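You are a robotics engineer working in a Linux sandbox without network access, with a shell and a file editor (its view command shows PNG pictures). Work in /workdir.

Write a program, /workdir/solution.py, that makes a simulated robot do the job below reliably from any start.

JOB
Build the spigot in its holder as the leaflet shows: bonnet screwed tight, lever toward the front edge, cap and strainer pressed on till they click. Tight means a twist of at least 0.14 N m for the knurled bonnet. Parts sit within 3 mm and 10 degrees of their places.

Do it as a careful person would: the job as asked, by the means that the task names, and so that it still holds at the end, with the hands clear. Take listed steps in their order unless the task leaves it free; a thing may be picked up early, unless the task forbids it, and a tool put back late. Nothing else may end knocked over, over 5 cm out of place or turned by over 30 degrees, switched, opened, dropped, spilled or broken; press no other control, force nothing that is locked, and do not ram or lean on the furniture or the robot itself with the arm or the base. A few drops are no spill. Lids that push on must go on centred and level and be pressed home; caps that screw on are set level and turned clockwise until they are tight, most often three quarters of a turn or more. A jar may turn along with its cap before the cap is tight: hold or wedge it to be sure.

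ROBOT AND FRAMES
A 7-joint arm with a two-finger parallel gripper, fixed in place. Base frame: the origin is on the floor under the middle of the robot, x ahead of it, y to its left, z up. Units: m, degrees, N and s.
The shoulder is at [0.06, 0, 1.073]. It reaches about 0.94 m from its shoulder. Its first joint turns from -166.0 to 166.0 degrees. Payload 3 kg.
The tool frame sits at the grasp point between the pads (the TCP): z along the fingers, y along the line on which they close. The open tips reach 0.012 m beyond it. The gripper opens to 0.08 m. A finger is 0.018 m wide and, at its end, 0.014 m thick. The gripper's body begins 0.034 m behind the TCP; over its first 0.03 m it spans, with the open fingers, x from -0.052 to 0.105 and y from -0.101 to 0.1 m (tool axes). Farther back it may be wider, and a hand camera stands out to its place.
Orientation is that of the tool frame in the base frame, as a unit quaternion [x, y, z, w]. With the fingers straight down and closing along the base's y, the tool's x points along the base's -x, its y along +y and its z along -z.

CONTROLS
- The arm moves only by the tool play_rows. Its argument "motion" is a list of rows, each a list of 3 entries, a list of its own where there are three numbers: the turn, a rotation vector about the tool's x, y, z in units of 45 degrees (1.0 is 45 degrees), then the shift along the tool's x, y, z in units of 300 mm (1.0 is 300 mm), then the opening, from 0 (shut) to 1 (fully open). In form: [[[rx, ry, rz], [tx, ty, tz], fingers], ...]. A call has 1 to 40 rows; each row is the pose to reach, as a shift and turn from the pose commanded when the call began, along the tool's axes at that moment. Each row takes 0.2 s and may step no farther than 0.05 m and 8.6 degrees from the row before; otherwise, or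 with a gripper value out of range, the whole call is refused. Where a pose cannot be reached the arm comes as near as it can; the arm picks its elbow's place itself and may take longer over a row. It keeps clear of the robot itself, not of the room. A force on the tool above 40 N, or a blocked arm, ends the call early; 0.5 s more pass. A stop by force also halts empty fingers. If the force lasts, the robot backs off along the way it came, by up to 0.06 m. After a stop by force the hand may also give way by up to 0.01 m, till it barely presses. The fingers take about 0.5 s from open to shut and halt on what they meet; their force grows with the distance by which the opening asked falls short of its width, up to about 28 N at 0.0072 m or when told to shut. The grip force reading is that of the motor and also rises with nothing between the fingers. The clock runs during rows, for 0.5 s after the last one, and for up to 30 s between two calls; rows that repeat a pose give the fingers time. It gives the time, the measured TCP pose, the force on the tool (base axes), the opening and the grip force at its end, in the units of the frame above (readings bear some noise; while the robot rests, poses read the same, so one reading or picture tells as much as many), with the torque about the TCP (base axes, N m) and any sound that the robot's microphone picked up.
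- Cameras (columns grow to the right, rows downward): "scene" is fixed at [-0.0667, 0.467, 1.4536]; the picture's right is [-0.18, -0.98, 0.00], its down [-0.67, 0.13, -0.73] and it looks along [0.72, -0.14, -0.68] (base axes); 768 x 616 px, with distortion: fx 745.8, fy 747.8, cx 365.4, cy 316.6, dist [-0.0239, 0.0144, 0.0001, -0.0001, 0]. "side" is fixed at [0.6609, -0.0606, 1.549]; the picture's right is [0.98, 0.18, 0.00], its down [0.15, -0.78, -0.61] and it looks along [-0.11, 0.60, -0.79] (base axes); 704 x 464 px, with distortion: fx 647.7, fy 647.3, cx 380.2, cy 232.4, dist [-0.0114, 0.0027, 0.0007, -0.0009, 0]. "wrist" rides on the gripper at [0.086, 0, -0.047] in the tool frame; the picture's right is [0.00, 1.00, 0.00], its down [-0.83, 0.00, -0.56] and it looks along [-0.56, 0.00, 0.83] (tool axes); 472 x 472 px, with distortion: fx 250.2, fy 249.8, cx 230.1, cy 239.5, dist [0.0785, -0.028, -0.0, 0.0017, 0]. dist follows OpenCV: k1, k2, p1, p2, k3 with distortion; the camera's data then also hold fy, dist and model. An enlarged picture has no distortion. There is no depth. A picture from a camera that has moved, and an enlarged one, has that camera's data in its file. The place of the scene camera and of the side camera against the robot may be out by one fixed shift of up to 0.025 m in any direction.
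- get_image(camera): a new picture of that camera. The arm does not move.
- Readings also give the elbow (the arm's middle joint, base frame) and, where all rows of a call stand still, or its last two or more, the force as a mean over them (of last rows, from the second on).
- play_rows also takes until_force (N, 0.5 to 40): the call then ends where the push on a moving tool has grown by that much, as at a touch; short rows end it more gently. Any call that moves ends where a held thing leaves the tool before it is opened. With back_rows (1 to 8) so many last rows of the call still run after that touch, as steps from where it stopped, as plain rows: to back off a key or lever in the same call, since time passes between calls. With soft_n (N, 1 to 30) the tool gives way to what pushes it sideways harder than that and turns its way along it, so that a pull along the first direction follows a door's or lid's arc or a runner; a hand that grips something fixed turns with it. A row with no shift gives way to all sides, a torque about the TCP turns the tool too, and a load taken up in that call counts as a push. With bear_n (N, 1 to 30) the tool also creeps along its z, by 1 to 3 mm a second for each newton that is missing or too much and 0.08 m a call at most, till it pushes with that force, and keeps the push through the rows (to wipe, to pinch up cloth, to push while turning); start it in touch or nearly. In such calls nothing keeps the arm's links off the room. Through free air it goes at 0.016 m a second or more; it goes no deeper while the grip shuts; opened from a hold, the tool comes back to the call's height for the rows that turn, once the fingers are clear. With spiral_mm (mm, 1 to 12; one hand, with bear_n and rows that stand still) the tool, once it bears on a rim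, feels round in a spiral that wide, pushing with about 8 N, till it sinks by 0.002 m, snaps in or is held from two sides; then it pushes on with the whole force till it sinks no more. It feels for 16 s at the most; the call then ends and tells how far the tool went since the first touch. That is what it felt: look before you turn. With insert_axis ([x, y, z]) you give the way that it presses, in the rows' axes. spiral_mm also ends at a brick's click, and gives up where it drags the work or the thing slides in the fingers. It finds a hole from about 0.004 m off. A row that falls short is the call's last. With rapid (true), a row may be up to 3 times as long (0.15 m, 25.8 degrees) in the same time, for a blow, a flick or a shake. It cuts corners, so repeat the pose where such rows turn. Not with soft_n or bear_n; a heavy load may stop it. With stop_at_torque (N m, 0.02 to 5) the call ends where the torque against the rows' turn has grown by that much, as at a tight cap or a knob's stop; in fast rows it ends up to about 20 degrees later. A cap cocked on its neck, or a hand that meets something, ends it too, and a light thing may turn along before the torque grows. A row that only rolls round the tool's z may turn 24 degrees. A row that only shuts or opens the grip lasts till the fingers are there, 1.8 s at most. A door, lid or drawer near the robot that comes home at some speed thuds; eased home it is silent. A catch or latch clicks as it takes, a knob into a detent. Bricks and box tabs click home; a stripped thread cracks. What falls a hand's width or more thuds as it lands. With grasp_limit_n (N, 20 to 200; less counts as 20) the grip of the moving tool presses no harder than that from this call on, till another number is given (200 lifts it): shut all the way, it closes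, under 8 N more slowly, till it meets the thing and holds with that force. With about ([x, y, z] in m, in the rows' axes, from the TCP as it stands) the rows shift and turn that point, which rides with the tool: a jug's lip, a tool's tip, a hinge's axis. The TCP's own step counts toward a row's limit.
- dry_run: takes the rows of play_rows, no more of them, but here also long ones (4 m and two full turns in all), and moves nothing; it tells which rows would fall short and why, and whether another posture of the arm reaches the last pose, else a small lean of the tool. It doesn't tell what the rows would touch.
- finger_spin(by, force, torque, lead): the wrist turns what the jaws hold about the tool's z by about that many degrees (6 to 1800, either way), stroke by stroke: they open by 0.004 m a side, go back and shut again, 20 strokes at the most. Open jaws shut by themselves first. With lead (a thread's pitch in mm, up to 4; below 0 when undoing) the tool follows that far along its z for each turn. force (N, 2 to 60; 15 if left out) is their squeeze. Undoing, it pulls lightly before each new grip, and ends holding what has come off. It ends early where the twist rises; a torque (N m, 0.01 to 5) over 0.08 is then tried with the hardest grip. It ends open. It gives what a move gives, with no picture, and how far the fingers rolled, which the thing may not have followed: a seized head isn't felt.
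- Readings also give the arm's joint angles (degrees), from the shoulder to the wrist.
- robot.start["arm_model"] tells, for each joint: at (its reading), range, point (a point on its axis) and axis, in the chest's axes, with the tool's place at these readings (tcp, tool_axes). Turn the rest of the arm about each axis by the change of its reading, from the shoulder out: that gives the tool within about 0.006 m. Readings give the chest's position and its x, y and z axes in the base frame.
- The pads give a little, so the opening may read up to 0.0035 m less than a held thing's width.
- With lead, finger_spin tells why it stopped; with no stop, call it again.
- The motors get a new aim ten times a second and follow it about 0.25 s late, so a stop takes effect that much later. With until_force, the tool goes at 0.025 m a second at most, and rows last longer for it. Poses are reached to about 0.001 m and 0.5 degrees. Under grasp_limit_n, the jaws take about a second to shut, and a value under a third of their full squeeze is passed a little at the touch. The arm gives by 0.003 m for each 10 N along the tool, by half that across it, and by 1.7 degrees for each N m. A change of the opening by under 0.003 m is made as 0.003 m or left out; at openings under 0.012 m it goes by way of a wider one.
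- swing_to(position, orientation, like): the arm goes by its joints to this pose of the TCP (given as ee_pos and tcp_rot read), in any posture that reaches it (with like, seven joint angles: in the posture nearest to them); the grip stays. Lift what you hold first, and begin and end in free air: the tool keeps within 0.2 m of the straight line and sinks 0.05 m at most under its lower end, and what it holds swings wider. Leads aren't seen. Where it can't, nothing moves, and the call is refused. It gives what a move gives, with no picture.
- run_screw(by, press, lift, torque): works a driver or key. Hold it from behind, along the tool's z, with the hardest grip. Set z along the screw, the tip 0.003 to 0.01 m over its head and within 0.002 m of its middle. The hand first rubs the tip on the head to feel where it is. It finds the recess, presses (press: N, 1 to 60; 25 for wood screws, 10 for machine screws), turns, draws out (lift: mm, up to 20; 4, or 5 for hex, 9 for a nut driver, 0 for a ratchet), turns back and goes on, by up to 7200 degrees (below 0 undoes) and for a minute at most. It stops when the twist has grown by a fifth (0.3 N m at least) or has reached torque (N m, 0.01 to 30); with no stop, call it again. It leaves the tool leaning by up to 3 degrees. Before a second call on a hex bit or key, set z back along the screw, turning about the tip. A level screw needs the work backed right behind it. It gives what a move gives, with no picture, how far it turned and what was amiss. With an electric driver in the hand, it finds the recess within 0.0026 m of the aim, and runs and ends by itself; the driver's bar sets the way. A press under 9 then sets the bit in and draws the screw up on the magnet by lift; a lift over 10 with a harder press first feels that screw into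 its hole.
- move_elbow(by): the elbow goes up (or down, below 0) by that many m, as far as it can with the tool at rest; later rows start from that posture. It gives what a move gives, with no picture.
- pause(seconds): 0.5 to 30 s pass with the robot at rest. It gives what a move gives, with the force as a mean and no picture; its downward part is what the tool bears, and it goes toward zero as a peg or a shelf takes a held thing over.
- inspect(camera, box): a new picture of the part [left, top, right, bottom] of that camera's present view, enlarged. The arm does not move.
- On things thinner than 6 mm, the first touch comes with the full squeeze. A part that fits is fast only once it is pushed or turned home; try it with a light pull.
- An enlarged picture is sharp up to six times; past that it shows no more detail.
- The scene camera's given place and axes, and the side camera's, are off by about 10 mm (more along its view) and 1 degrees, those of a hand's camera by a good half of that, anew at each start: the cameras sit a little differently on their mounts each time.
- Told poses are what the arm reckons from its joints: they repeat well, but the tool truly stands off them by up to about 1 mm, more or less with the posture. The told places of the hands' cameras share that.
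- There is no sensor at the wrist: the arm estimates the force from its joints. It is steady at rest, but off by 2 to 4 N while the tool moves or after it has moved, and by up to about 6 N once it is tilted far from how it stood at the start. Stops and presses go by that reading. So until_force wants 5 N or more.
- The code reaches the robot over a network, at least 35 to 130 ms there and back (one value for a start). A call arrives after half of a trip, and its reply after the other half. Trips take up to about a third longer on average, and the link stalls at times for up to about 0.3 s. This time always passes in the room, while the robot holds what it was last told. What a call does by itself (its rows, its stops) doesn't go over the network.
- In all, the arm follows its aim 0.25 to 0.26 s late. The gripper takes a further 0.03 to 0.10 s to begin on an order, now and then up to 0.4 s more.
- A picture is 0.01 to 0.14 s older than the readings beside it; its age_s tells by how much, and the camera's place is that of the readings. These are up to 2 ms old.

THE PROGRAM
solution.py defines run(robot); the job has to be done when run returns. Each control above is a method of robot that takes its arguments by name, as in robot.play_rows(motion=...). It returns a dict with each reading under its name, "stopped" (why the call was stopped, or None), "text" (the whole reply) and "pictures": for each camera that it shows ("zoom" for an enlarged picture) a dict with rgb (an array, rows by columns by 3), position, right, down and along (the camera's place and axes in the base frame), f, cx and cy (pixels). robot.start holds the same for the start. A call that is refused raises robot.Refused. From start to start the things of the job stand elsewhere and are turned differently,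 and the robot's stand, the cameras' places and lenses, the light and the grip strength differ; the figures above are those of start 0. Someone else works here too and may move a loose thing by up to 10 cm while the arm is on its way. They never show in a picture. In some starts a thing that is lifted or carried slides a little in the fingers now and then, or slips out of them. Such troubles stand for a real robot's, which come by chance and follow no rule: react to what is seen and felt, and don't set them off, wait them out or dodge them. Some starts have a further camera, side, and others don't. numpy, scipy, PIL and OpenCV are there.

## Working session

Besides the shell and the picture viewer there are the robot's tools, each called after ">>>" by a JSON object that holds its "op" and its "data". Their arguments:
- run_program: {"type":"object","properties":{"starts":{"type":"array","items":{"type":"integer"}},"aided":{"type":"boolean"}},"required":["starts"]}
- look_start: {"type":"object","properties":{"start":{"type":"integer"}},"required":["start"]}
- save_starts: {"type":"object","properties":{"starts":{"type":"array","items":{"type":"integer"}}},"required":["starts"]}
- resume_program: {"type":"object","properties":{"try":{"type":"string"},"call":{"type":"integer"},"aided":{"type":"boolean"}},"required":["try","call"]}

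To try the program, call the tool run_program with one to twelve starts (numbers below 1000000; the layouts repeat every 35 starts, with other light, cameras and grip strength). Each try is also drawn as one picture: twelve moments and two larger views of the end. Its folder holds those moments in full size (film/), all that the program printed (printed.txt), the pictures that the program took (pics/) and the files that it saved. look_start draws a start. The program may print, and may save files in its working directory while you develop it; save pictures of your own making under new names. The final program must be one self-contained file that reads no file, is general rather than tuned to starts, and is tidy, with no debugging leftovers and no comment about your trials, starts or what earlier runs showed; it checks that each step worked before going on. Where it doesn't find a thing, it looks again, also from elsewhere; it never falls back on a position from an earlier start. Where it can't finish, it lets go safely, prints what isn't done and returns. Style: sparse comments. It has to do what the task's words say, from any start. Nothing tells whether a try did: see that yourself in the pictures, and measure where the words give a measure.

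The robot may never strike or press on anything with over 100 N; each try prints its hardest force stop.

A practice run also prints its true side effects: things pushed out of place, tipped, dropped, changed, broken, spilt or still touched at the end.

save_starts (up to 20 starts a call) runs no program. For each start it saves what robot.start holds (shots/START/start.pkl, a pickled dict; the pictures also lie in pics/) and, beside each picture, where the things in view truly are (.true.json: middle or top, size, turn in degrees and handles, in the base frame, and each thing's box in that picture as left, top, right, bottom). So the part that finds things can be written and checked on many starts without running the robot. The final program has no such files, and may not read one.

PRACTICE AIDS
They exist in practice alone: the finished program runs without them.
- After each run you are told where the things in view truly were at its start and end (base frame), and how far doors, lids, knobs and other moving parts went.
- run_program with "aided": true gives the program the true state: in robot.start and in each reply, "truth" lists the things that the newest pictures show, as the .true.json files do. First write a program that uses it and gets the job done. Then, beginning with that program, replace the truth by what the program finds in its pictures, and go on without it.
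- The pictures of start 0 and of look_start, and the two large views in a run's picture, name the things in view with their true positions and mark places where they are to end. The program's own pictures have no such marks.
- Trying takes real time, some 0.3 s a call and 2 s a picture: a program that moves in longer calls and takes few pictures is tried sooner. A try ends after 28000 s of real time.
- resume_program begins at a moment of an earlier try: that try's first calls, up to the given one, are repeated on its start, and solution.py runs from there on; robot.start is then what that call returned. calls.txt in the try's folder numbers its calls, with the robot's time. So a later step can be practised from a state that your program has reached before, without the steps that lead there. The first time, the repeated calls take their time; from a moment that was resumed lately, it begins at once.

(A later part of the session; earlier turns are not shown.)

```bash
cd /workdir; ls; wc -l src/*.py dev/hook.py; cat dev/build.sh; cat dev/run_dev.py; cat dev/hook.py
```

```text
dev
pics
runs
shots
solution.py
src
start0
v
   68 src/a_geom.py
  122 src/b_shape.py
  208 src/c_parts.py
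  186 src/d_vision.py
  177 src/e_arm.py
  129 src/f_find.py
   61 src/g_room.py
  265 src/h_plan.py
  230 src/i_bench.py
  405 src/j_job.py
   64 dev/hook.py
 1915 total
#!/bin/sh
cd /workdir
cat src/*.py dev/hook.py "$@" > solution.py && python3 -c "import ast;ast.parse(open('solution.py').read())" && wc -l solution.py


def run(robot):
    job = Job(robot)
    try:
        job.prepare()
        job.build()
        print('OK', job.doubts)
    except Exception as e:
        note('FAILED', _tb.format_exc()); print('FAILED', repr(e))
    try:
        job.withdraw()
    finally:
        note('END', 'cpu %.0f real %.0f' % (_time.process_time(), _time.time() - _T0))
        _save(he=job.arm.eye_error, poses=job.poses, start=robot.start)


# ---- development hooks
import pickle as _pk, time as _time, os as _os, traceback as _tb
_LOG, _OV, _CALLS, _JOB = [], [], [0], []
_T0 = _time.time()
_NOTES = open('notes.txt', 'w')
def _fmt(a):
    if isinstance(a, np.ndarray) and a.shape == (4, 4):
        r = rotvec(a)
        if np.linalg.norm(r) < 12: return "[%.2f %.2f %.2f | %.1f %.1f %.1f]" % (*a[:3, 3], *r)
        return "[%.1f %.1f %.1f | z %.3f %.3f %.3f yaw %.1f]" % (*a[:3, 3], *a[:3, 2], heading(a[:3, 0]))
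    if isinstance(a, np.ndarray): return str(a.round(1).tolist())
    if isinstance(a, float): return "%.2f" % a
    return str(a)
def note(*a):
    a = list(a)
    if len(a) > 1 and isinstance(a[-2], View):
        items, view = a.pop(), a.pop(); pts = []
        if a[0].strip() == 'sight': return
        for shape, T in items:
            p, t = visible(shape, T, view)
            if len(p): pts.append((view.project(apply(T, p)), np.isfinite(gaps(view, T, p, t, max(0.2 * view.scale(apply(T, shape.middle)), 1.2))[1])))
        _LOG[view.index]['marks'] = pts; a.append('#%d' % view.index)
    print("c%d" % _CALLS[0], *[_fmt(x) for x in a], file=_NOTES, flush=True)
    if str(a[0]) == 'DONE' and _JOB: _state(_JOB[0], a[1])
def truths(arm, *names):
    return [(t['name'].split()[1], t['centre'], t['yaw'], t['tilt']) for t in arm.reply.get('truth') or [] if t['name'].split()[1] in names]
def _state(job, tag):
    _pk.dump(dict(call=_CALLS[0], poses=job.poses, built=job.built, fallen=job.fallen, he=job.arm.eye_error, level=job.room.level, asked=job.arm.asked, bias=job.arm.bias, bench=job.bench, start=job.arm.robot.start), open(f'state_{tag}.pkl', 'wb'))
_picture = Arm.picture
def _logged(self, camera, box):
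    v = _picture(self, camera, box); v.index = len(_LOG)
    _LOG.append(dict(png=cv2.imencode('.png', v.rgb)[1], f=v.f, centre=v.centre, pose=v.pose, tool=getattr(v, 'tool', None), opening=self.opening,
                     truth=self.reply.get('truth'), joints=self.reply['joint angles'], t=self.reply['time_s'], call=_CALLS[0],
                     poses=dict(_JOB[0].poses) if _JOB else None, held=(_JOB[0].holding, _JOB[0].held) if _JOB else None))
    return v
Arm.picture = _logged
_init = Bench.__init__
def _remember(self, robot):
    _JOB.append(self); _init(self, Counted(robot))
Bench.__init__ = _remember
def _save(**more):
    _pk.dump(dict(views=_LOG, **more), open('log.pkl', 'wb'))
class Counted:
    def __init__(self, robot): self._robot, self.start, self.Refused = robot, robot.start, robot.Refused
    def __getattr__(self, name):
        f = getattr(self._robot, name)
        def call(**kw):
            r = f(**kw); _CALLS[0] += 1
            if r.get('heard'): note('   heard', r['heard'], 'in', name)
            return r
        return call
class Resumed:
    def __init__(self, robot, old):
        self._robot = robot
        self.start = {**old, **robot.start, 'pictures': old['pictures'], 'arm_model': old['arm_model']}
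    def __getattr__(self, name): return getattr(self._robot, name)
def restored(robot, path):
    d = _pk.load(open(path, 'rb')); job = Job(Resumed(robot, d['start'])); _CALLS[0] = d['call']
    job.poses.update(d['poses']); job.built, job.fallen, job.arm.eye_error, job.room.level, job.arm.asked = d['built'], d['fallen'], d['he'], d['level'], d['asked']
    job.leaflet_score, job.bench = 0.9, d.get('bench', np.array([-0.2, -0.1, 5]))
    job.arm.bias = d['bias']; job.arm.read(robot.start); job.arm.aim = job.arm.tool
    return job
```

```bash
cd /workdir; cat src/a_geom.py src/b_shape.py src/c_parts.py
```

```text
"""Builds the crock spigot in its holder. Lengths are in mm and angles in degrees; poses are 4x4 matrices."""
from contextlib import suppress
from functools import cache, partial
from typing import NamedTuple

import cv2
import numpy as np
from numpy.linalg import inv, norm
from scipy.optimize import least_squares
from scipy.spatial import cKDTree
from scipy.spatial.transform import Rotation

TABLE = 740.0
X, Y, Z = np.eye(3)


# ---------------------------------------------------------------- poses

def shift(x=0.0, y=0.0, z=0.0):
    T = np.eye(4)
    T[:3, 3] = x, y, z
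    return T


def turn(axis, angle=1.0):
    T = np.eye(4)
    T[:3, :3] = cv2.Rodrigues(np.radians(np.asarray(axis, float) * angle))[0]
    return T


def frame(axes, origin):
    T = shift(*origin)
    T[:3, :3] = axes
    return T


def apply(T, points):
    return np.asarray(points, float) @ T[:3, :3].T + T[:3, 3]


def unit(v):
    return v / np.maximum(norm(v, axis=-1, keepdims=True), 1e-9)


def rotvec(T):
    return Rotation.from_matrix(T[:3, :3]).as_rotvec(degrees=True)


def heading(v):
    return np.degrees(np.arctan2(v[1], v[0]))


def wrap(angle, period=360.0):
    return (angle + period / 2) % period - period / 2


def between(a, b):
    return np.degrees(np.arccos(np.clip(unit(a) @ unit(b), -1, 1)))


def nudge(T, step, about):
    """T shifted by step[:3] and turned by step[3:] about a point, in the outer frame."""
    return shift(*(about + step[:3])) @ turn(step[3:]) @ shift(*-about) @ T


def grid(extent, step):
    axes = [np.arange(-int(e / step), int(e / step) + 1) * step for e in extent]
    return np.stack(np.meshgrid(*axes), -1).reshape(-1, 3).astype(float)

# ---------------------------------------------------------------- shapes

class Shape:
    """Convex solids, for hiding and clearance, and the edges that show in a picture."""

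    def __init__(self, spacing=1.5):
        self.spacing = spacing
        self.solids, self.hulls, self.barrels = [], [], []
        self.points, self.tangents, self.corners = np.zeros((3, 0, 3))

    def _solid(self, outline, span, T):
        a = np.array(outline, float)
        d = np.roll(a, -1, 0) - a
        n = unit(np.c_[d[:, 1], -d[:, 0]])
        n *= np.sign(np.sum(n * (a - a.mean(0))))
        keep = np.ones(len(a), bool) if span else (a[:, 0] > 0) | (d[:, 0] != 0)
        self.solids.append((inv(T), n[keep], np.sum(n * a, 1)[keep], span))
        if span:
            corners = [(x, y, z) for x, y in a for z in span]
        else:
            corners = [(r * np.cos(k * np.pi / 6), r * np.sin(k * np.pi / 6), z) for r, z in a for k in range(12)]
        self.hulls.append(apply(T, corners))
        self.corners = np.vstack(self.hulls)

    def lathe(self, outline, T=np.eye(4)):
        self._solid(outline, None, T)

    def tube(self, inner, outer, z0, z1, T=np.eye(4), outlined=True):
        self.lathe([(inner, z0), (outer, z0), (outer, z1), (inner, z1)], T)
        if outlined:
            self.barrels.append((T, outer, z0, z1))

    def prism(self, outline, z0, z1, T=np.eye(4)):
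        self._solid(outline, (z0, z1), T)

    def box(self, x, y, z, T=np.eye(4)):
        self.prism([(x[0], y[0]), (x[1], y[0]), (x[1], y[1]), (x[0], y[1])], *sorted(z), T)

    def _edge(self, points, tangents, T):
        self.points = np.vstack([self.points, apply(T, points)])
        self.tangents = np.vstack([self.tangents, unit(tangents) @ T[:3, :3].T])

    def circle(self, r, z, T=np.eye(4), arc=(0, 360)):
        n = max(4, int(np.radians(arc[1] - arc[0]) * max(round(r), 4) / self.spacing))
        a = np.radians(arc[0] + (arc[1] - arc[0]) * (np.arange(n) + 0.5) / n)
        self._edge(np.c_[r * np.cos(a), r * np.sin(a), np.full(n, z)], np.c_[-np.sin(a), np.cos(a), 0 * a], T)

    def line(self, *corners, T=np.eye(4)):
        for a, b in zip(np.array(corners[:-1], float), np.array(corners[1:], float)):
            n = max(3, int(norm(b - a) / self.spacing))
            self._edge(a + np.outer((np.arange(n) + 0.5) / n, b - a), np.tile(b - a, (n, 1)), T)

    def port(self, wall, r, z, angle):
        """The edge of a cross hole of radius r in a round wall."""
        a = (np.arange(14) + 0.5) * 2 * np.pi / 14
        y, x = r * np.cos(a), np.sqrt(wall ** 2 - (r * np.cos(a)) ** 2)
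        self._edge(np.c_[x, y, z + r * np.sin(a)], np.c_[y * np.sin(a) / x, -np.sin(a), np.cos(a)], turn(Z, angle))

    def add(self, other, T):
        self.solids += [(P @ inv(T), *solid) for P, *solid in other.solids]
        self.barrels += [(T @ P, *barrel) for P, *barrel in other.barrels]
        self.hulls += [apply(T, hull) for hull in other.hulls]
        self.corners = np.vstack(self.hulls)
        self._edge(other.points, other.tangents, T)

    def finished(self, middle=(0, 0, 0)):
        self.middle = np.array(middle, float)
        self.radius = norm(self.corners - self.middle, axis=1).max(initial=0)
        return self

    def distance(self, points):
        """Distance from the solids, negative inside; near corners it is a little short."""
        best = np.full(len(points), np.inf)
        for T, n, c, span in self.solids:
            p = apply(T, points)
            if span:
                d = np.maximum((n @ p[:, :2].T - c[:, None]).max(0), np.maximum(span[0] - p[:, 2], p[:, 2] - span[1]))
            else:
                d = (n @ np.array([np.hypot(p[:, 0], p[:, 1]), p[:, 2]]) - c[:, None]).max(0)
            best = np.minimum(best, d)
        return best

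    def skin(self, step):
        """Points on the surface, about step apart."""
        lo, hi = self.corners.min(0), self.corners.max(0)
        points = (lo + hi) / 2 + grid((hi - lo) / 2 + step, step)
        points = points[abs(self.distance(points)) < 0.55 * step]
        for _ in range(3):
            slope = np.transpose([self.distance(points + e) - self.distance(points - e) for e in 0.01 * np.eye(3)])
            points = points - unit(slope) * self.distance(points)[:, None]
        rails = [np.linspace(a, b, int(2 * norm(b - a) / step) + 2) for a, b in self.corners.reshape(-1, 2, 3)]
        return np.vstack([points, *rails])

    def edges(self, eye):
        """Edge points and tangents, with the outlines of round walls as seen from eye."""
        points, tangents = [self.points], [self.tangents]
        for T, r, z0, z1 in self.barrels:
            e = apply(inv(T), eye)
            if np.hypot(e[0], e[1]) > 1.5 * r:
                n = max(3, int((z1 - z0) / self.spacing))
                z = z0 + (z1 - z0) * (np.arange(n) + 0.5) / n
                for side in (-1, 1):
                    a = np.arctan2(e[1], e[0]) + side * np.arccos(r / np.hypot(e[0], e[1]))
                    points.append(apply(T, np.c_[np.full(n, r * np.cos(a)), np.full(n, r * np.sin(a)), z]))
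                    tangents.append(np.tile(T[:3, 2], (n, 1)))
        return np.vstack(points), np.vstack(tangents)


RAY = np.r_[0.5, 1, 1.6, np.arange(2.5, 30, 1.5), np.arange(30, 80, 3)]


def hidden(points, eye, things):
    """Which points lie behind one of things, a list of (shape, pose, margin)."""
    rays = points[:, None] + unit(eye - points)[:, None] * RAY[:, None]
    out = np.zeros(len(points), bool)
    for shape, T, margin in things:
        left = np.flatnonzero(~out)
        d = shape.distance(apply(inv(T), rays[left].reshape(-1, 3))).reshape(len(left), len(RAY))
        out[left] = (d < margin).any(1)
    return out


# ---------------------------------------------------------------- the things of the job
# The holder's x runs from spout to shank and its y away from the front edge. Round parts lie along their z.

ALONG_X = turn(Y, 90)
FLOOR = 34.1
SHANK = shift(z=17.55) @ ALONG_X
RINGS = dict(seal=(5.46, 12.87, 2.35, 1.0), gasket=(8.4, 15.88, 3.05, 1.22))
ARROW = [(-19.2, -27, 56.3), (-6.05, -32.1, 56.3), (-6.05, -21.9, 56.3)]


def holder_shape():
    s = Shape(3.0)
    w, l, top = 21.8, 33.83, 55.85
    s.box((-32, 32), (-56, 56), (0, 8))
    s.box((-w, w), (-l, l), (8, FLOOR))
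    for j in (-1, 1):
        s.prism([(-FLOOR, j * l), (-top, j * l), (-top, j * 19.6), (2 - top, j * 17.6), (-FLOOR, j * 17.6)], -w, w, ALONG_X)
        s.line((-w, j * 19.6, top), (-w, j * l, top), (w, j * l, top), (w, j * 19.6, top), (-w, j * 19.6, top))
        s.line((-17.8, j * 17.6, top - 2), (17.8, j * 17.6, top - 2))
        s.line((-17.8, j * 17.6, FLOOR), (17.8, j * 17.6, FLOOR))
        s.line((-w, j * l, 8), (w, j * l, 8))
        s.line((j * w, -l, 8), (j * w, l, 8))
        s.line((j * w, -8.75, FLOOR), (j * w, 8.75, FLOOR))
        for i in (-1, 1):
            s.box((i * 17.8, i * w), (j * 8.75, j * 17.6), (FLOOR, top - 0.5))
            s.line((i * w, j * l, 8), (i * w, j * l, top))
            for x in (17.8, w):
                s.line((i * x, j * 8.75, FLOOR), (i * x, j * 8.75, top - 3))
            s.circle(3.16, 8.75, shift(i * 20.05, j * 45.05))
    s.line(*ARROW, ARROW[0])
    return s.finished((0, 0, 36))


def shank_shape():
    s = Shape(1.0)
    s.tube(0, 8.02, 27.05, 60.6, SHANK)
    s.tube(0, 6.5, 60, 62.1, SHANK, outlined=False)
    for r, x in (8.02, 60.65), (6.53, 62.1):
        s.circle(r, x, SHANK)
    return s.finished(apply(SHANK, (0, 0, 58)))


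def body_shape():
    s = Shape()
    s.add(shank_shape(), np.eye(4))
    s.tube(13.4, 17.05, 0.7, 35)
    s.tube(0, 16, 0, 2.5, outlined=False)
    s.tube(14.7, 16.7, 30, 35.55, outlined=False)
    s.tube(0, 8, 15, 24, SHANK, outlined=False)
    s.tube(0, 15.8, 24.1, 27.05, SHANK)
    s.tube(0, 7.5, -40, -16, SHANK)
    s.tube(0, 7.5, 3, 22, shift(x=-43), outlined=False)
    for r, z in (16.75, 35.55), (14.67, 35.55), (13.4, 34.2), (17.05, 0.7):
        s.circle(r, z)
    for x in (24.1, 27.05):
        s.circle(15.8, x, SHANK)
    return s.finished((0, 0, 25))


def liner_shape():
    s = Shape()
    s.tube(10.35, 13.02, 0.8, 29.5)
    for r, z in (13.02, 29.9), (11.2, 29.95), (10.35, 29.2), (13.02, 0.8):
        s.circle(r, z)
    for angle in (0, 90, 180, 270):
        s.port(13.02, 3.42, 15, angle)
    return s.finished((0, 0, 18))


def core_shape():
    s = Shape(1.0)
    s.tube(0, 10.02, 1, 29.9)
    s.tube(0, 5, 29.9, 44.35)
    s.box((-3.9, 3.9), (-2.8, 2.8), (44, 56.9))
    s.tube(0, 2.62, 56.9, 65.25)
    s.tube(0, 1.8, 65, 66.05, outlined=False)
    for r, z in (10.02, 1), (9.7, 29.9), (5, 29.9), (5, 44.35), (2.62, 65.25), (1.8, 66.05):
        s.circle(r, z)
    for k in (-1, 1):
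        a, b = 3.9 * k, 2.8 * k
        s.line((a, -b, 46), (a, -b, 56.9), (a, b, 56.9))
        s.line((a, b, 46), (a, b, 56.9), (-a, b, 56.9))
        s.port(10.02, 3.9, 14.9, 90 * k)
    return s.finished((0, 0, 35))


def ring_shape(name, width=99.0):
    """The rings are soft: between the fingers they are only so wide along their y."""
    inner, outer, half, lead = RINGS[name]
    squeeze = max(1 - width / 2 / outer, 0)
    s, T = Shape(), np.diag([1 + squeeze / 7, 1 - squeeze, 1, 1])
    s.lathe([(inner, lead - half), (inner + lead, -half), (outer, -half), (outer, half), (inner + lead, half), (inner, half - lead)], T)
    s.barrels += [(T, outer, -half, half)] * 3
    for k in (-1, 1):
        for r, z in (outer, half), (inner + lead, half), (inner, half - lead):
            s.circle(r, k * z, T)
    return s.finished((0, 0, 0))


def bonnet_shape():
    s = Shape()
    s.tube(5.53, 20.75, 12, 20.05)
    s.tube(17.5, 21, 0.2, 12)
    for r, z in (20.72, 20.05), (5.53, 20.05), (21, 0.3):
        s.circle(r, z)
    return s.finished((0, 0, 15))


def lever_shape():
    s = Shape()
    s.box((-6, 6), (-51, -4), (0, 12))
    for k in (-1, 1):
        s.box((k * 4.5, k * 9.9), (-5, 5), (0, 12))
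        s.prism([(-9.9, k * 3.4), (9.9, k * 3.4), (9.3, k * 6), (5.5, k * 9.8), (-5.5, k * 9.8), (-9.3, k * 6)], 0, 12)
    for z in (0.1, 12):
        for k in (-1, 1):
            s.line((k * 5.98, -48, z), (k * 5.98, -9.93, z), (k * 9.32, -6.6, z))
            s.line((k * 9.94, -4, z), (k * 9.94, 3, z))
            s.line((k * 3.4, -51.7, z), (k * 5.6, -49.6, z))
            s.line((k * 6, 8.9, z), (k * 9, 5.9, z))
        s.line((-2.5, -52.05, z), (2.5, -52.05, z))
        s.line((-3, 9.85, z), (3, 9.85, z))
    s.line((-4.47, -3.38, 12), (4.47, -3.38, 12), (4.47, 3.38, 12), (-4.47, 3.38, 12), (-4.47, -3.38, 12))
    return s.finished((0, -12, 9))


def cap_shape():
    s = Shape(1.0)
    s.tube(0, 8.52, 0.05, 12.4)
    s.lathe([(0, 12.4), (8.5, 12.4), (6, 14.9), (0, 14.9)])
    for r, z in (8.52, 0.05), (8.52, 12.4), (6, 14.9):
        s.circle(r, z)
    return s.finished((0, 0, 9))


def strainer_shape():
    s = Shape()
    s.tube(8.35, 11.48, 0.05, 16)
    s.tube(0, 10.52, 16, 37)
    s.lathe([(0, 37), (10.5, 37), (7.5, 40), (0, 40)])
    for r, z in (11.45, 0), (9.67, 0), (8.35, 1.3), (11.45, 16), (7.55, 40):
        s.circle(r, z)
    return s.finished((0, 0, 14))


def rest_shape():
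    s = Shape(4.0)
    s.box((-24, 24), (-80, 80), (0, 5))
    for z in (0, 5):
        s.line((-24, -80, z), (24, -80, z), (24, 80, z), (-24, 80, z), (-24, -80, z))
    s.tube(0, 8, 5, 12.5, shift(y=56), outlined=False)
    for k in (-1, 1):
        s.box((k * 3.7, k * 7.5), (-13.75, 13.75), (5, 13.5))
        s.box((-3.3, 3.3), (k * 13.5, k * 17), (5, 11.3))
        s.box((-13.5, 13.5), (k * 9.7 - 56, k * 12.8 - 56), (5, 10))
    return s.finished((0, 0, 5))


def bottle_shape():
    s = Shape(3.0)
    s.lathe([(0, 0), (29, 0), (29, 100), (17, 145), (0, 145)])
    s.circle(13.5, 145)
    return s.finished((0, 0, 70))


def leaflet_shape():
    """A wall that leans back from the leaflet's front edge."""
    s = Shape()
    s.prism([(0, -5), (-275, 175), (-275, 220), (0, 220)], -650, 260, ALONG_X)
    return s.finished((0, 0, 0))


def finger_shape(opening):
    s = Shape()
    for k in (-1, 1):
        y = opening / 2
        s.box((-9, 9), (k * y, k * (y + 14)), (-6, 12))
        s.prism([(6, k * (y + 7)), (6, k * (y + 15)), (40, k * (y + 27)), (40, k * (y + 12))], -10.5, 10.5, ALONG_X)
    return s.finished((0, 0, 0))


def pad_shape():
    """The edges that the wrist camera sees of the open fingers."""
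    s = Shape(0.8)
    for k in (-1, 1):
        s.line((7.5, k * 43, 10.68), (7.5, k * 50, 10.68))
        s.line((-9, k * 43.5, -5.5), (-9, k * 48, -5.5))
        s.line((8.73, k * 54.33, -4), (8.72, k * 54.26, 8))
        s.line((9, k * 49.36, -4), (8.72, k * 49.49, 8))
    return s.finished((0, 0, 0))


def hand_shape():
    s = Shape()
    s.prism([(17, -34), (28, -90), (-28, -90), (-17, -34)], -102, 102, turn(X, 90))
    s.box((-32, 32), (-102, 102), (-125, -90))
    s.box((-53, -20), (-22, 22), (-86, -42))
    s.box((76, 114), (-19, 19), (-83, -44))
    s.prism([(20, -82), (80, -58), (85, -80), (25, -104)], -10, 10, turn(X, 90))
    s.tube(0, 50, -290, -105, outlined=False)
    return s.finished((0, 0, -60))


SHAPES = dict(holder=holder_shape(), rest=rest_shape(), body=body_shape(), liner=liner_shape(), core=core_shape(),
              seal=ring_shape("seal"), bonnet=bonnet_shape(), lever=lever_shape(), cap=cap_shape(),
              gasket=ring_shape("gasket"), strainer=strainer_shape(),
              shank=shank_shape(), leaflet=leaflet_shape(), bottle=bottle_shape(), pads=pad_shape())
```

```bash
cd /workdir; cat src/d_vision.py
```

```text
# ---------------------------------------------------------------- pictures

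def told_pose(picture):
    axes = np.transpose([picture["right"], picture["down"], picture["along"]])
    return frame(Rotation.from_matrix(axes).as_matrix(), 1000 * np.array(picture["position"]))


class View:
    """An undistorted picture with its camera pose and its oriented edge points."""

    def __init__(self, picture, pose):
        self.rgb = np.ascontiguousarray(picture["rgb"])
        self.f, self.centre = picture["f"], np.array([picture["cx"], picture["cy"]])
        self.size = np.array(self.rgb.shape[1::-1])
        self.pose = pose
        self.screens = []
        self.maps = None
        self._find_edges()

    @property
    def eye(self):
        return self.pose[:3, 3]

    def _find_edges(self):
        image = cv2.GaussianBlur(np.sqrt(self.rgb.astype(np.float32) + 12), (0, 0), 1.1)
        gx, gy = (cv2.Scharr(image, -1, a, 1 - a) / 32 for a in (1, 0))
        xx, yy, xy = (gx * gx).sum(2), (gy * gy).sum(2), (gx * gy).sum(2)
        strength = np.sqrt((xx + yy + np.hypot(xx - yy, 2 * xy)) / 2)
        v, u = np.nonzero(strength[3:-3, 3:-3] > max(0.11, 2.8 * np.median(strength)))
        u, v = u + 3, v + 3
        angle = np.arctan2(2 * xy[v, u], xx[v, u] - yy[v, u]) / 2
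        at, normal = np.c_[u, v].astype(float), np.c_[np.cos(angle), np.sin(angle)]
        mid = strength[v, u]
        lo, hi, far_lo, far_hi = (sample(strength, at + k * normal) for k in (-1, 1, -3, 3))
        peak = (mid > lo) & (mid >= hi) & (np.minimum(far_lo, far_hi) < 0.6 * mid)
        offset = (lo - hi)[peak] / (2 * (lo + hi - 2 * mid)[peak])
        self.edge_normal = normal[peak]
        self.edge_at = at[peak] + offset[:, None] * self.edge_normal
        self.edge_strength = mid[peak]
        self.tree = cKDTree(self.edge_at)

    def project(self, points):
        p = (points - self.eye) @ self.pose[:3, :3]
        return self.centre + self.f * p[..., :2] / np.maximum(p[..., 2:], 1)

    def normals(self, points, tangents):
        """Picture places of edge points, and the edges' normals there."""
        at = self.project(points)
        d = unit(self.project(points + 0.1 * tangents) - at)
        return at, np.stack([d[..., 1], -d[..., 0]], -1)

    def inside(self, at, border=4):
        return ((at > border) & (at < self.size - 1 - border)).all(-1)

    def scale(self, point):
        """Pixels to a millimetre at a point."""
        return self.f / max((point - self.eye) @ self.pose[:3, 2], 1)

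    def on_level(self, at, z):
        ray = np.concatenate([(at - self.centre) / self.f, np.ones(at.shape[:-1] + (1,))], -1) @ self.pose[:3, :3].T
        return self.eye + ray * (z - self.eye[2]) / np.minimum(ray[..., 2:], -1e-3)

    def edge_distance(self, at, normal):
        """Pixels to the nearest edge of like direction, to the nearest pixel."""
        if self.maps is None:
            angle = np.degrees(np.arctan2(self.edge_normal[:, 1], self.edge_normal[:, 0]))
            u, v = np.rint(self.edge_at).astype(int).T
            self.maps = np.zeros((12, *self.rgb.shape[:2]), np.float32)
            for k in range(12):
                mask, like = np.ones(self.rgb.shape[:2], np.uint8), abs(wrap(angle - 15 * k, 180)) < 16
                mask[v[like], u[like]] = 0
                self.maps[k] = cv2.distanceTransform(mask, cv2.DIST_L2, 3)
        k = np.rint(np.degrees(np.arctan2(normal[..., 1], normal[..., 0])) / 15).astype(int) % 12
        p = np.clip(np.rint(at).astype(int), 0, self.size - 1)
        return self.maps[k, p[..., 1], p[..., 0]]

    def nearest(self, at, normal, reach):
        """For each model point the signed pixel gap to the nearest like edge, nan where there is none."""
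        gap = np.full(len(at), np.nan)
        if len(self.edge_at) and len(at):
            d, i = self.tree.query(at, k=int(np.clip(5 * reach, 8, 40)), distance_upper_bound=reach + 0.7)
            i = np.minimum(i, len(self.edge_at) - 1)
            n = self.edge_normal[i]
            like = np.einsum("ijk,ik->ij", n, normal)
            d = np.where(abs(like) > 0.94, d, np.inf)
            best, rows = d.argmin(1), np.arange(len(at))
            found = np.isfinite(d[rows, best])
            across = np.sum((self.edge_at[i[rows, best]] - at) * n[rows, best], 1)
            gap[found] = across[found] / like[rows, best][found]
        return gap


def sample(image, at):
    u, v = np.clip(at, 0, np.array(image.shape[1::-1]) - 1.001).T
    i, j = v.astype(int), u.astype(int)
    a, b = v - i, u - j
    return (image[i, j] * (1 - b) + image[i, j + 1] * b) * (1 - a) + (image[i + 1, j] * (1 - b) + image[i + 1, j + 1] * b) * a


def visible(shape, T, view):
    """The edge points and tangents of a shape, in its own frame, that a view would show."""
    points, tangents = shape.edges(apply(inv(T), view.eye))
    placed = apply(T, points)
    keep = view.inside(view.project(placed))
    keep &= abs(np.sum(unit(placed - view.eye) * (tangents @ T[:3, :3].T), 1)) < 0.97
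    keep[keep] = ~hidden(placed[keep], view.eye, [(shape, T, -0.08)] + view.screens)
    return points[keep], tangents[keep]


def gaps(view, T, points, tangents, reach):
    at, normal = view.normals(apply(T, points), tangents @ T[:3, :3].T)
    return normal, view.nearest(at, normal, reach)


def pull(view, T, points, tangents, about, reach):
    """The normal equations by which a view's edges shift a pose and turn it about a point."""
    pixels = max(reach * view.scale(about), 1.2)
    normal, gap = gaps(view, T, points, tangents, pixels)
    ok = np.isfinite(gap)
    placed, n = apply(T, points[ok]), normal[ok]
    p = (placed - view.eye) @ view.pose[:3, :3]
    g = np.c_[n, -np.sum(n * p[:, :2], 1) / p[:, 2]] * (view.f / p[:, 2:]) @ view.pose[:3, :3].T
    J = np.c_[g, np.radians(np.cross(placed - about, g))]
    w = 0.5 / (1 + (2.5 * gap[ok] / pixels) ** 2) ** 2 / max(1, pixels / 2) ** 2
    return (J.T * w) @ J, (J.T * w) @ gap[ok]


def refine(shape, T, views, slack, reaches=(1.5, 0.8, 0.4, 0.25), prior=None, axes=np.eye(3)):
    """Fits a pose to the edges. slack: how far it may be from prior along axes (mm) and about them (degrees).

    Returns the pose and the share of its edges that the views show."""
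    prior = T if prior is None else prior
    free = np.kron(np.eye(2), axes) * np.array(slack, float)
    scaled = np.linalg.pinv(free)
    for reach in reaches:
        seen = [(view, *visible(shape, T, view)) for view in views]
        for _ in range(3):
            about = apply(T, shape.middle)
            A, b = np.eye(6), -scaled @ np.r_[about - apply(prior, shape.middle), rotvec(T @ inv(prior))]
            for view, points, tangents in seen:
                stiffness, force = pull(view, T, points, tangents, about, reach)
                A, b = A + free.T @ stiffness @ free, b + free.T @ force
            T = nudge(T, free @ np.linalg.solve(A, b), about)
    return T, support(shape, T, views, seen)


def support(shape, T, views, seen=None):
    hits, count = 0.0, 8
    for view, points, tangents in seen or [(view, *visible(shape, T, view)) for view in views]:
        pixels = max(0.2 * view.scale(apply(T, shape.middle)), 1.2)
        gap = gaps(view, T, points, tangents, pixels)[1]
        hits += np.nansum(np.clip(1.3 - abs(gap) / pixels, 0, 1))
        count += len(points)
    return hits / count


def sweep(shape, T, views, offsets, blur):
    """Coarse scores of the pose T shifted by each of offsets; blur is the gap (mm) that still counts."""
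    score, count = np.zeros(len(offsets)), np.full(len(offsets), 6.0)
    for view in views:
        points, tangents = visible(shape, T, view)
        stride = max(1, len(points) // 90)
        placed = apply(T, points[::stride])
        normal = view.normals(placed, tangents[::stride] @ T[:3, :3].T)[1]
        at = view.project(placed + offsets[:, None])
        inside = view.inside(at)
        pixels = max(blur * view.scale(apply(T, shape.middle)), 1.5)
        score += (np.clip(1 - view.edge_distance(at, normal) / pixels, 0, 1) * inside).sum(1)
        count += len(placed)
    return score / count


def search(shape, guesses, views, extent, step, slack, keep=4):
    """The best fit within extent (mm along x, y, z) of any of the guesses: (pose, support)."""
    offsets, found = grid(extent, step), []
    for T in guesses:
        score = sweep(shape, T, views, offsets, 1.3 * step)
        for _ in range(max(2, keep // len(guesses))):
            k = score.argmax()
            found.append((score[k], shift(*offsets[k]) @ T))
            score[norm(offsets - offsets[k], axis=1) < 1.8 * step] = -1
    found.sort(key=lambda item: -item[0])
    reaches = [r for r in (3.2, 1.6, 0.8) if r < 1.7 * step] + [0.4, 0.25]
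    return max((refine(shape, T, views, slack, reaches) for _, T in found[:keep]), key=lambda fit: fit[1])
```

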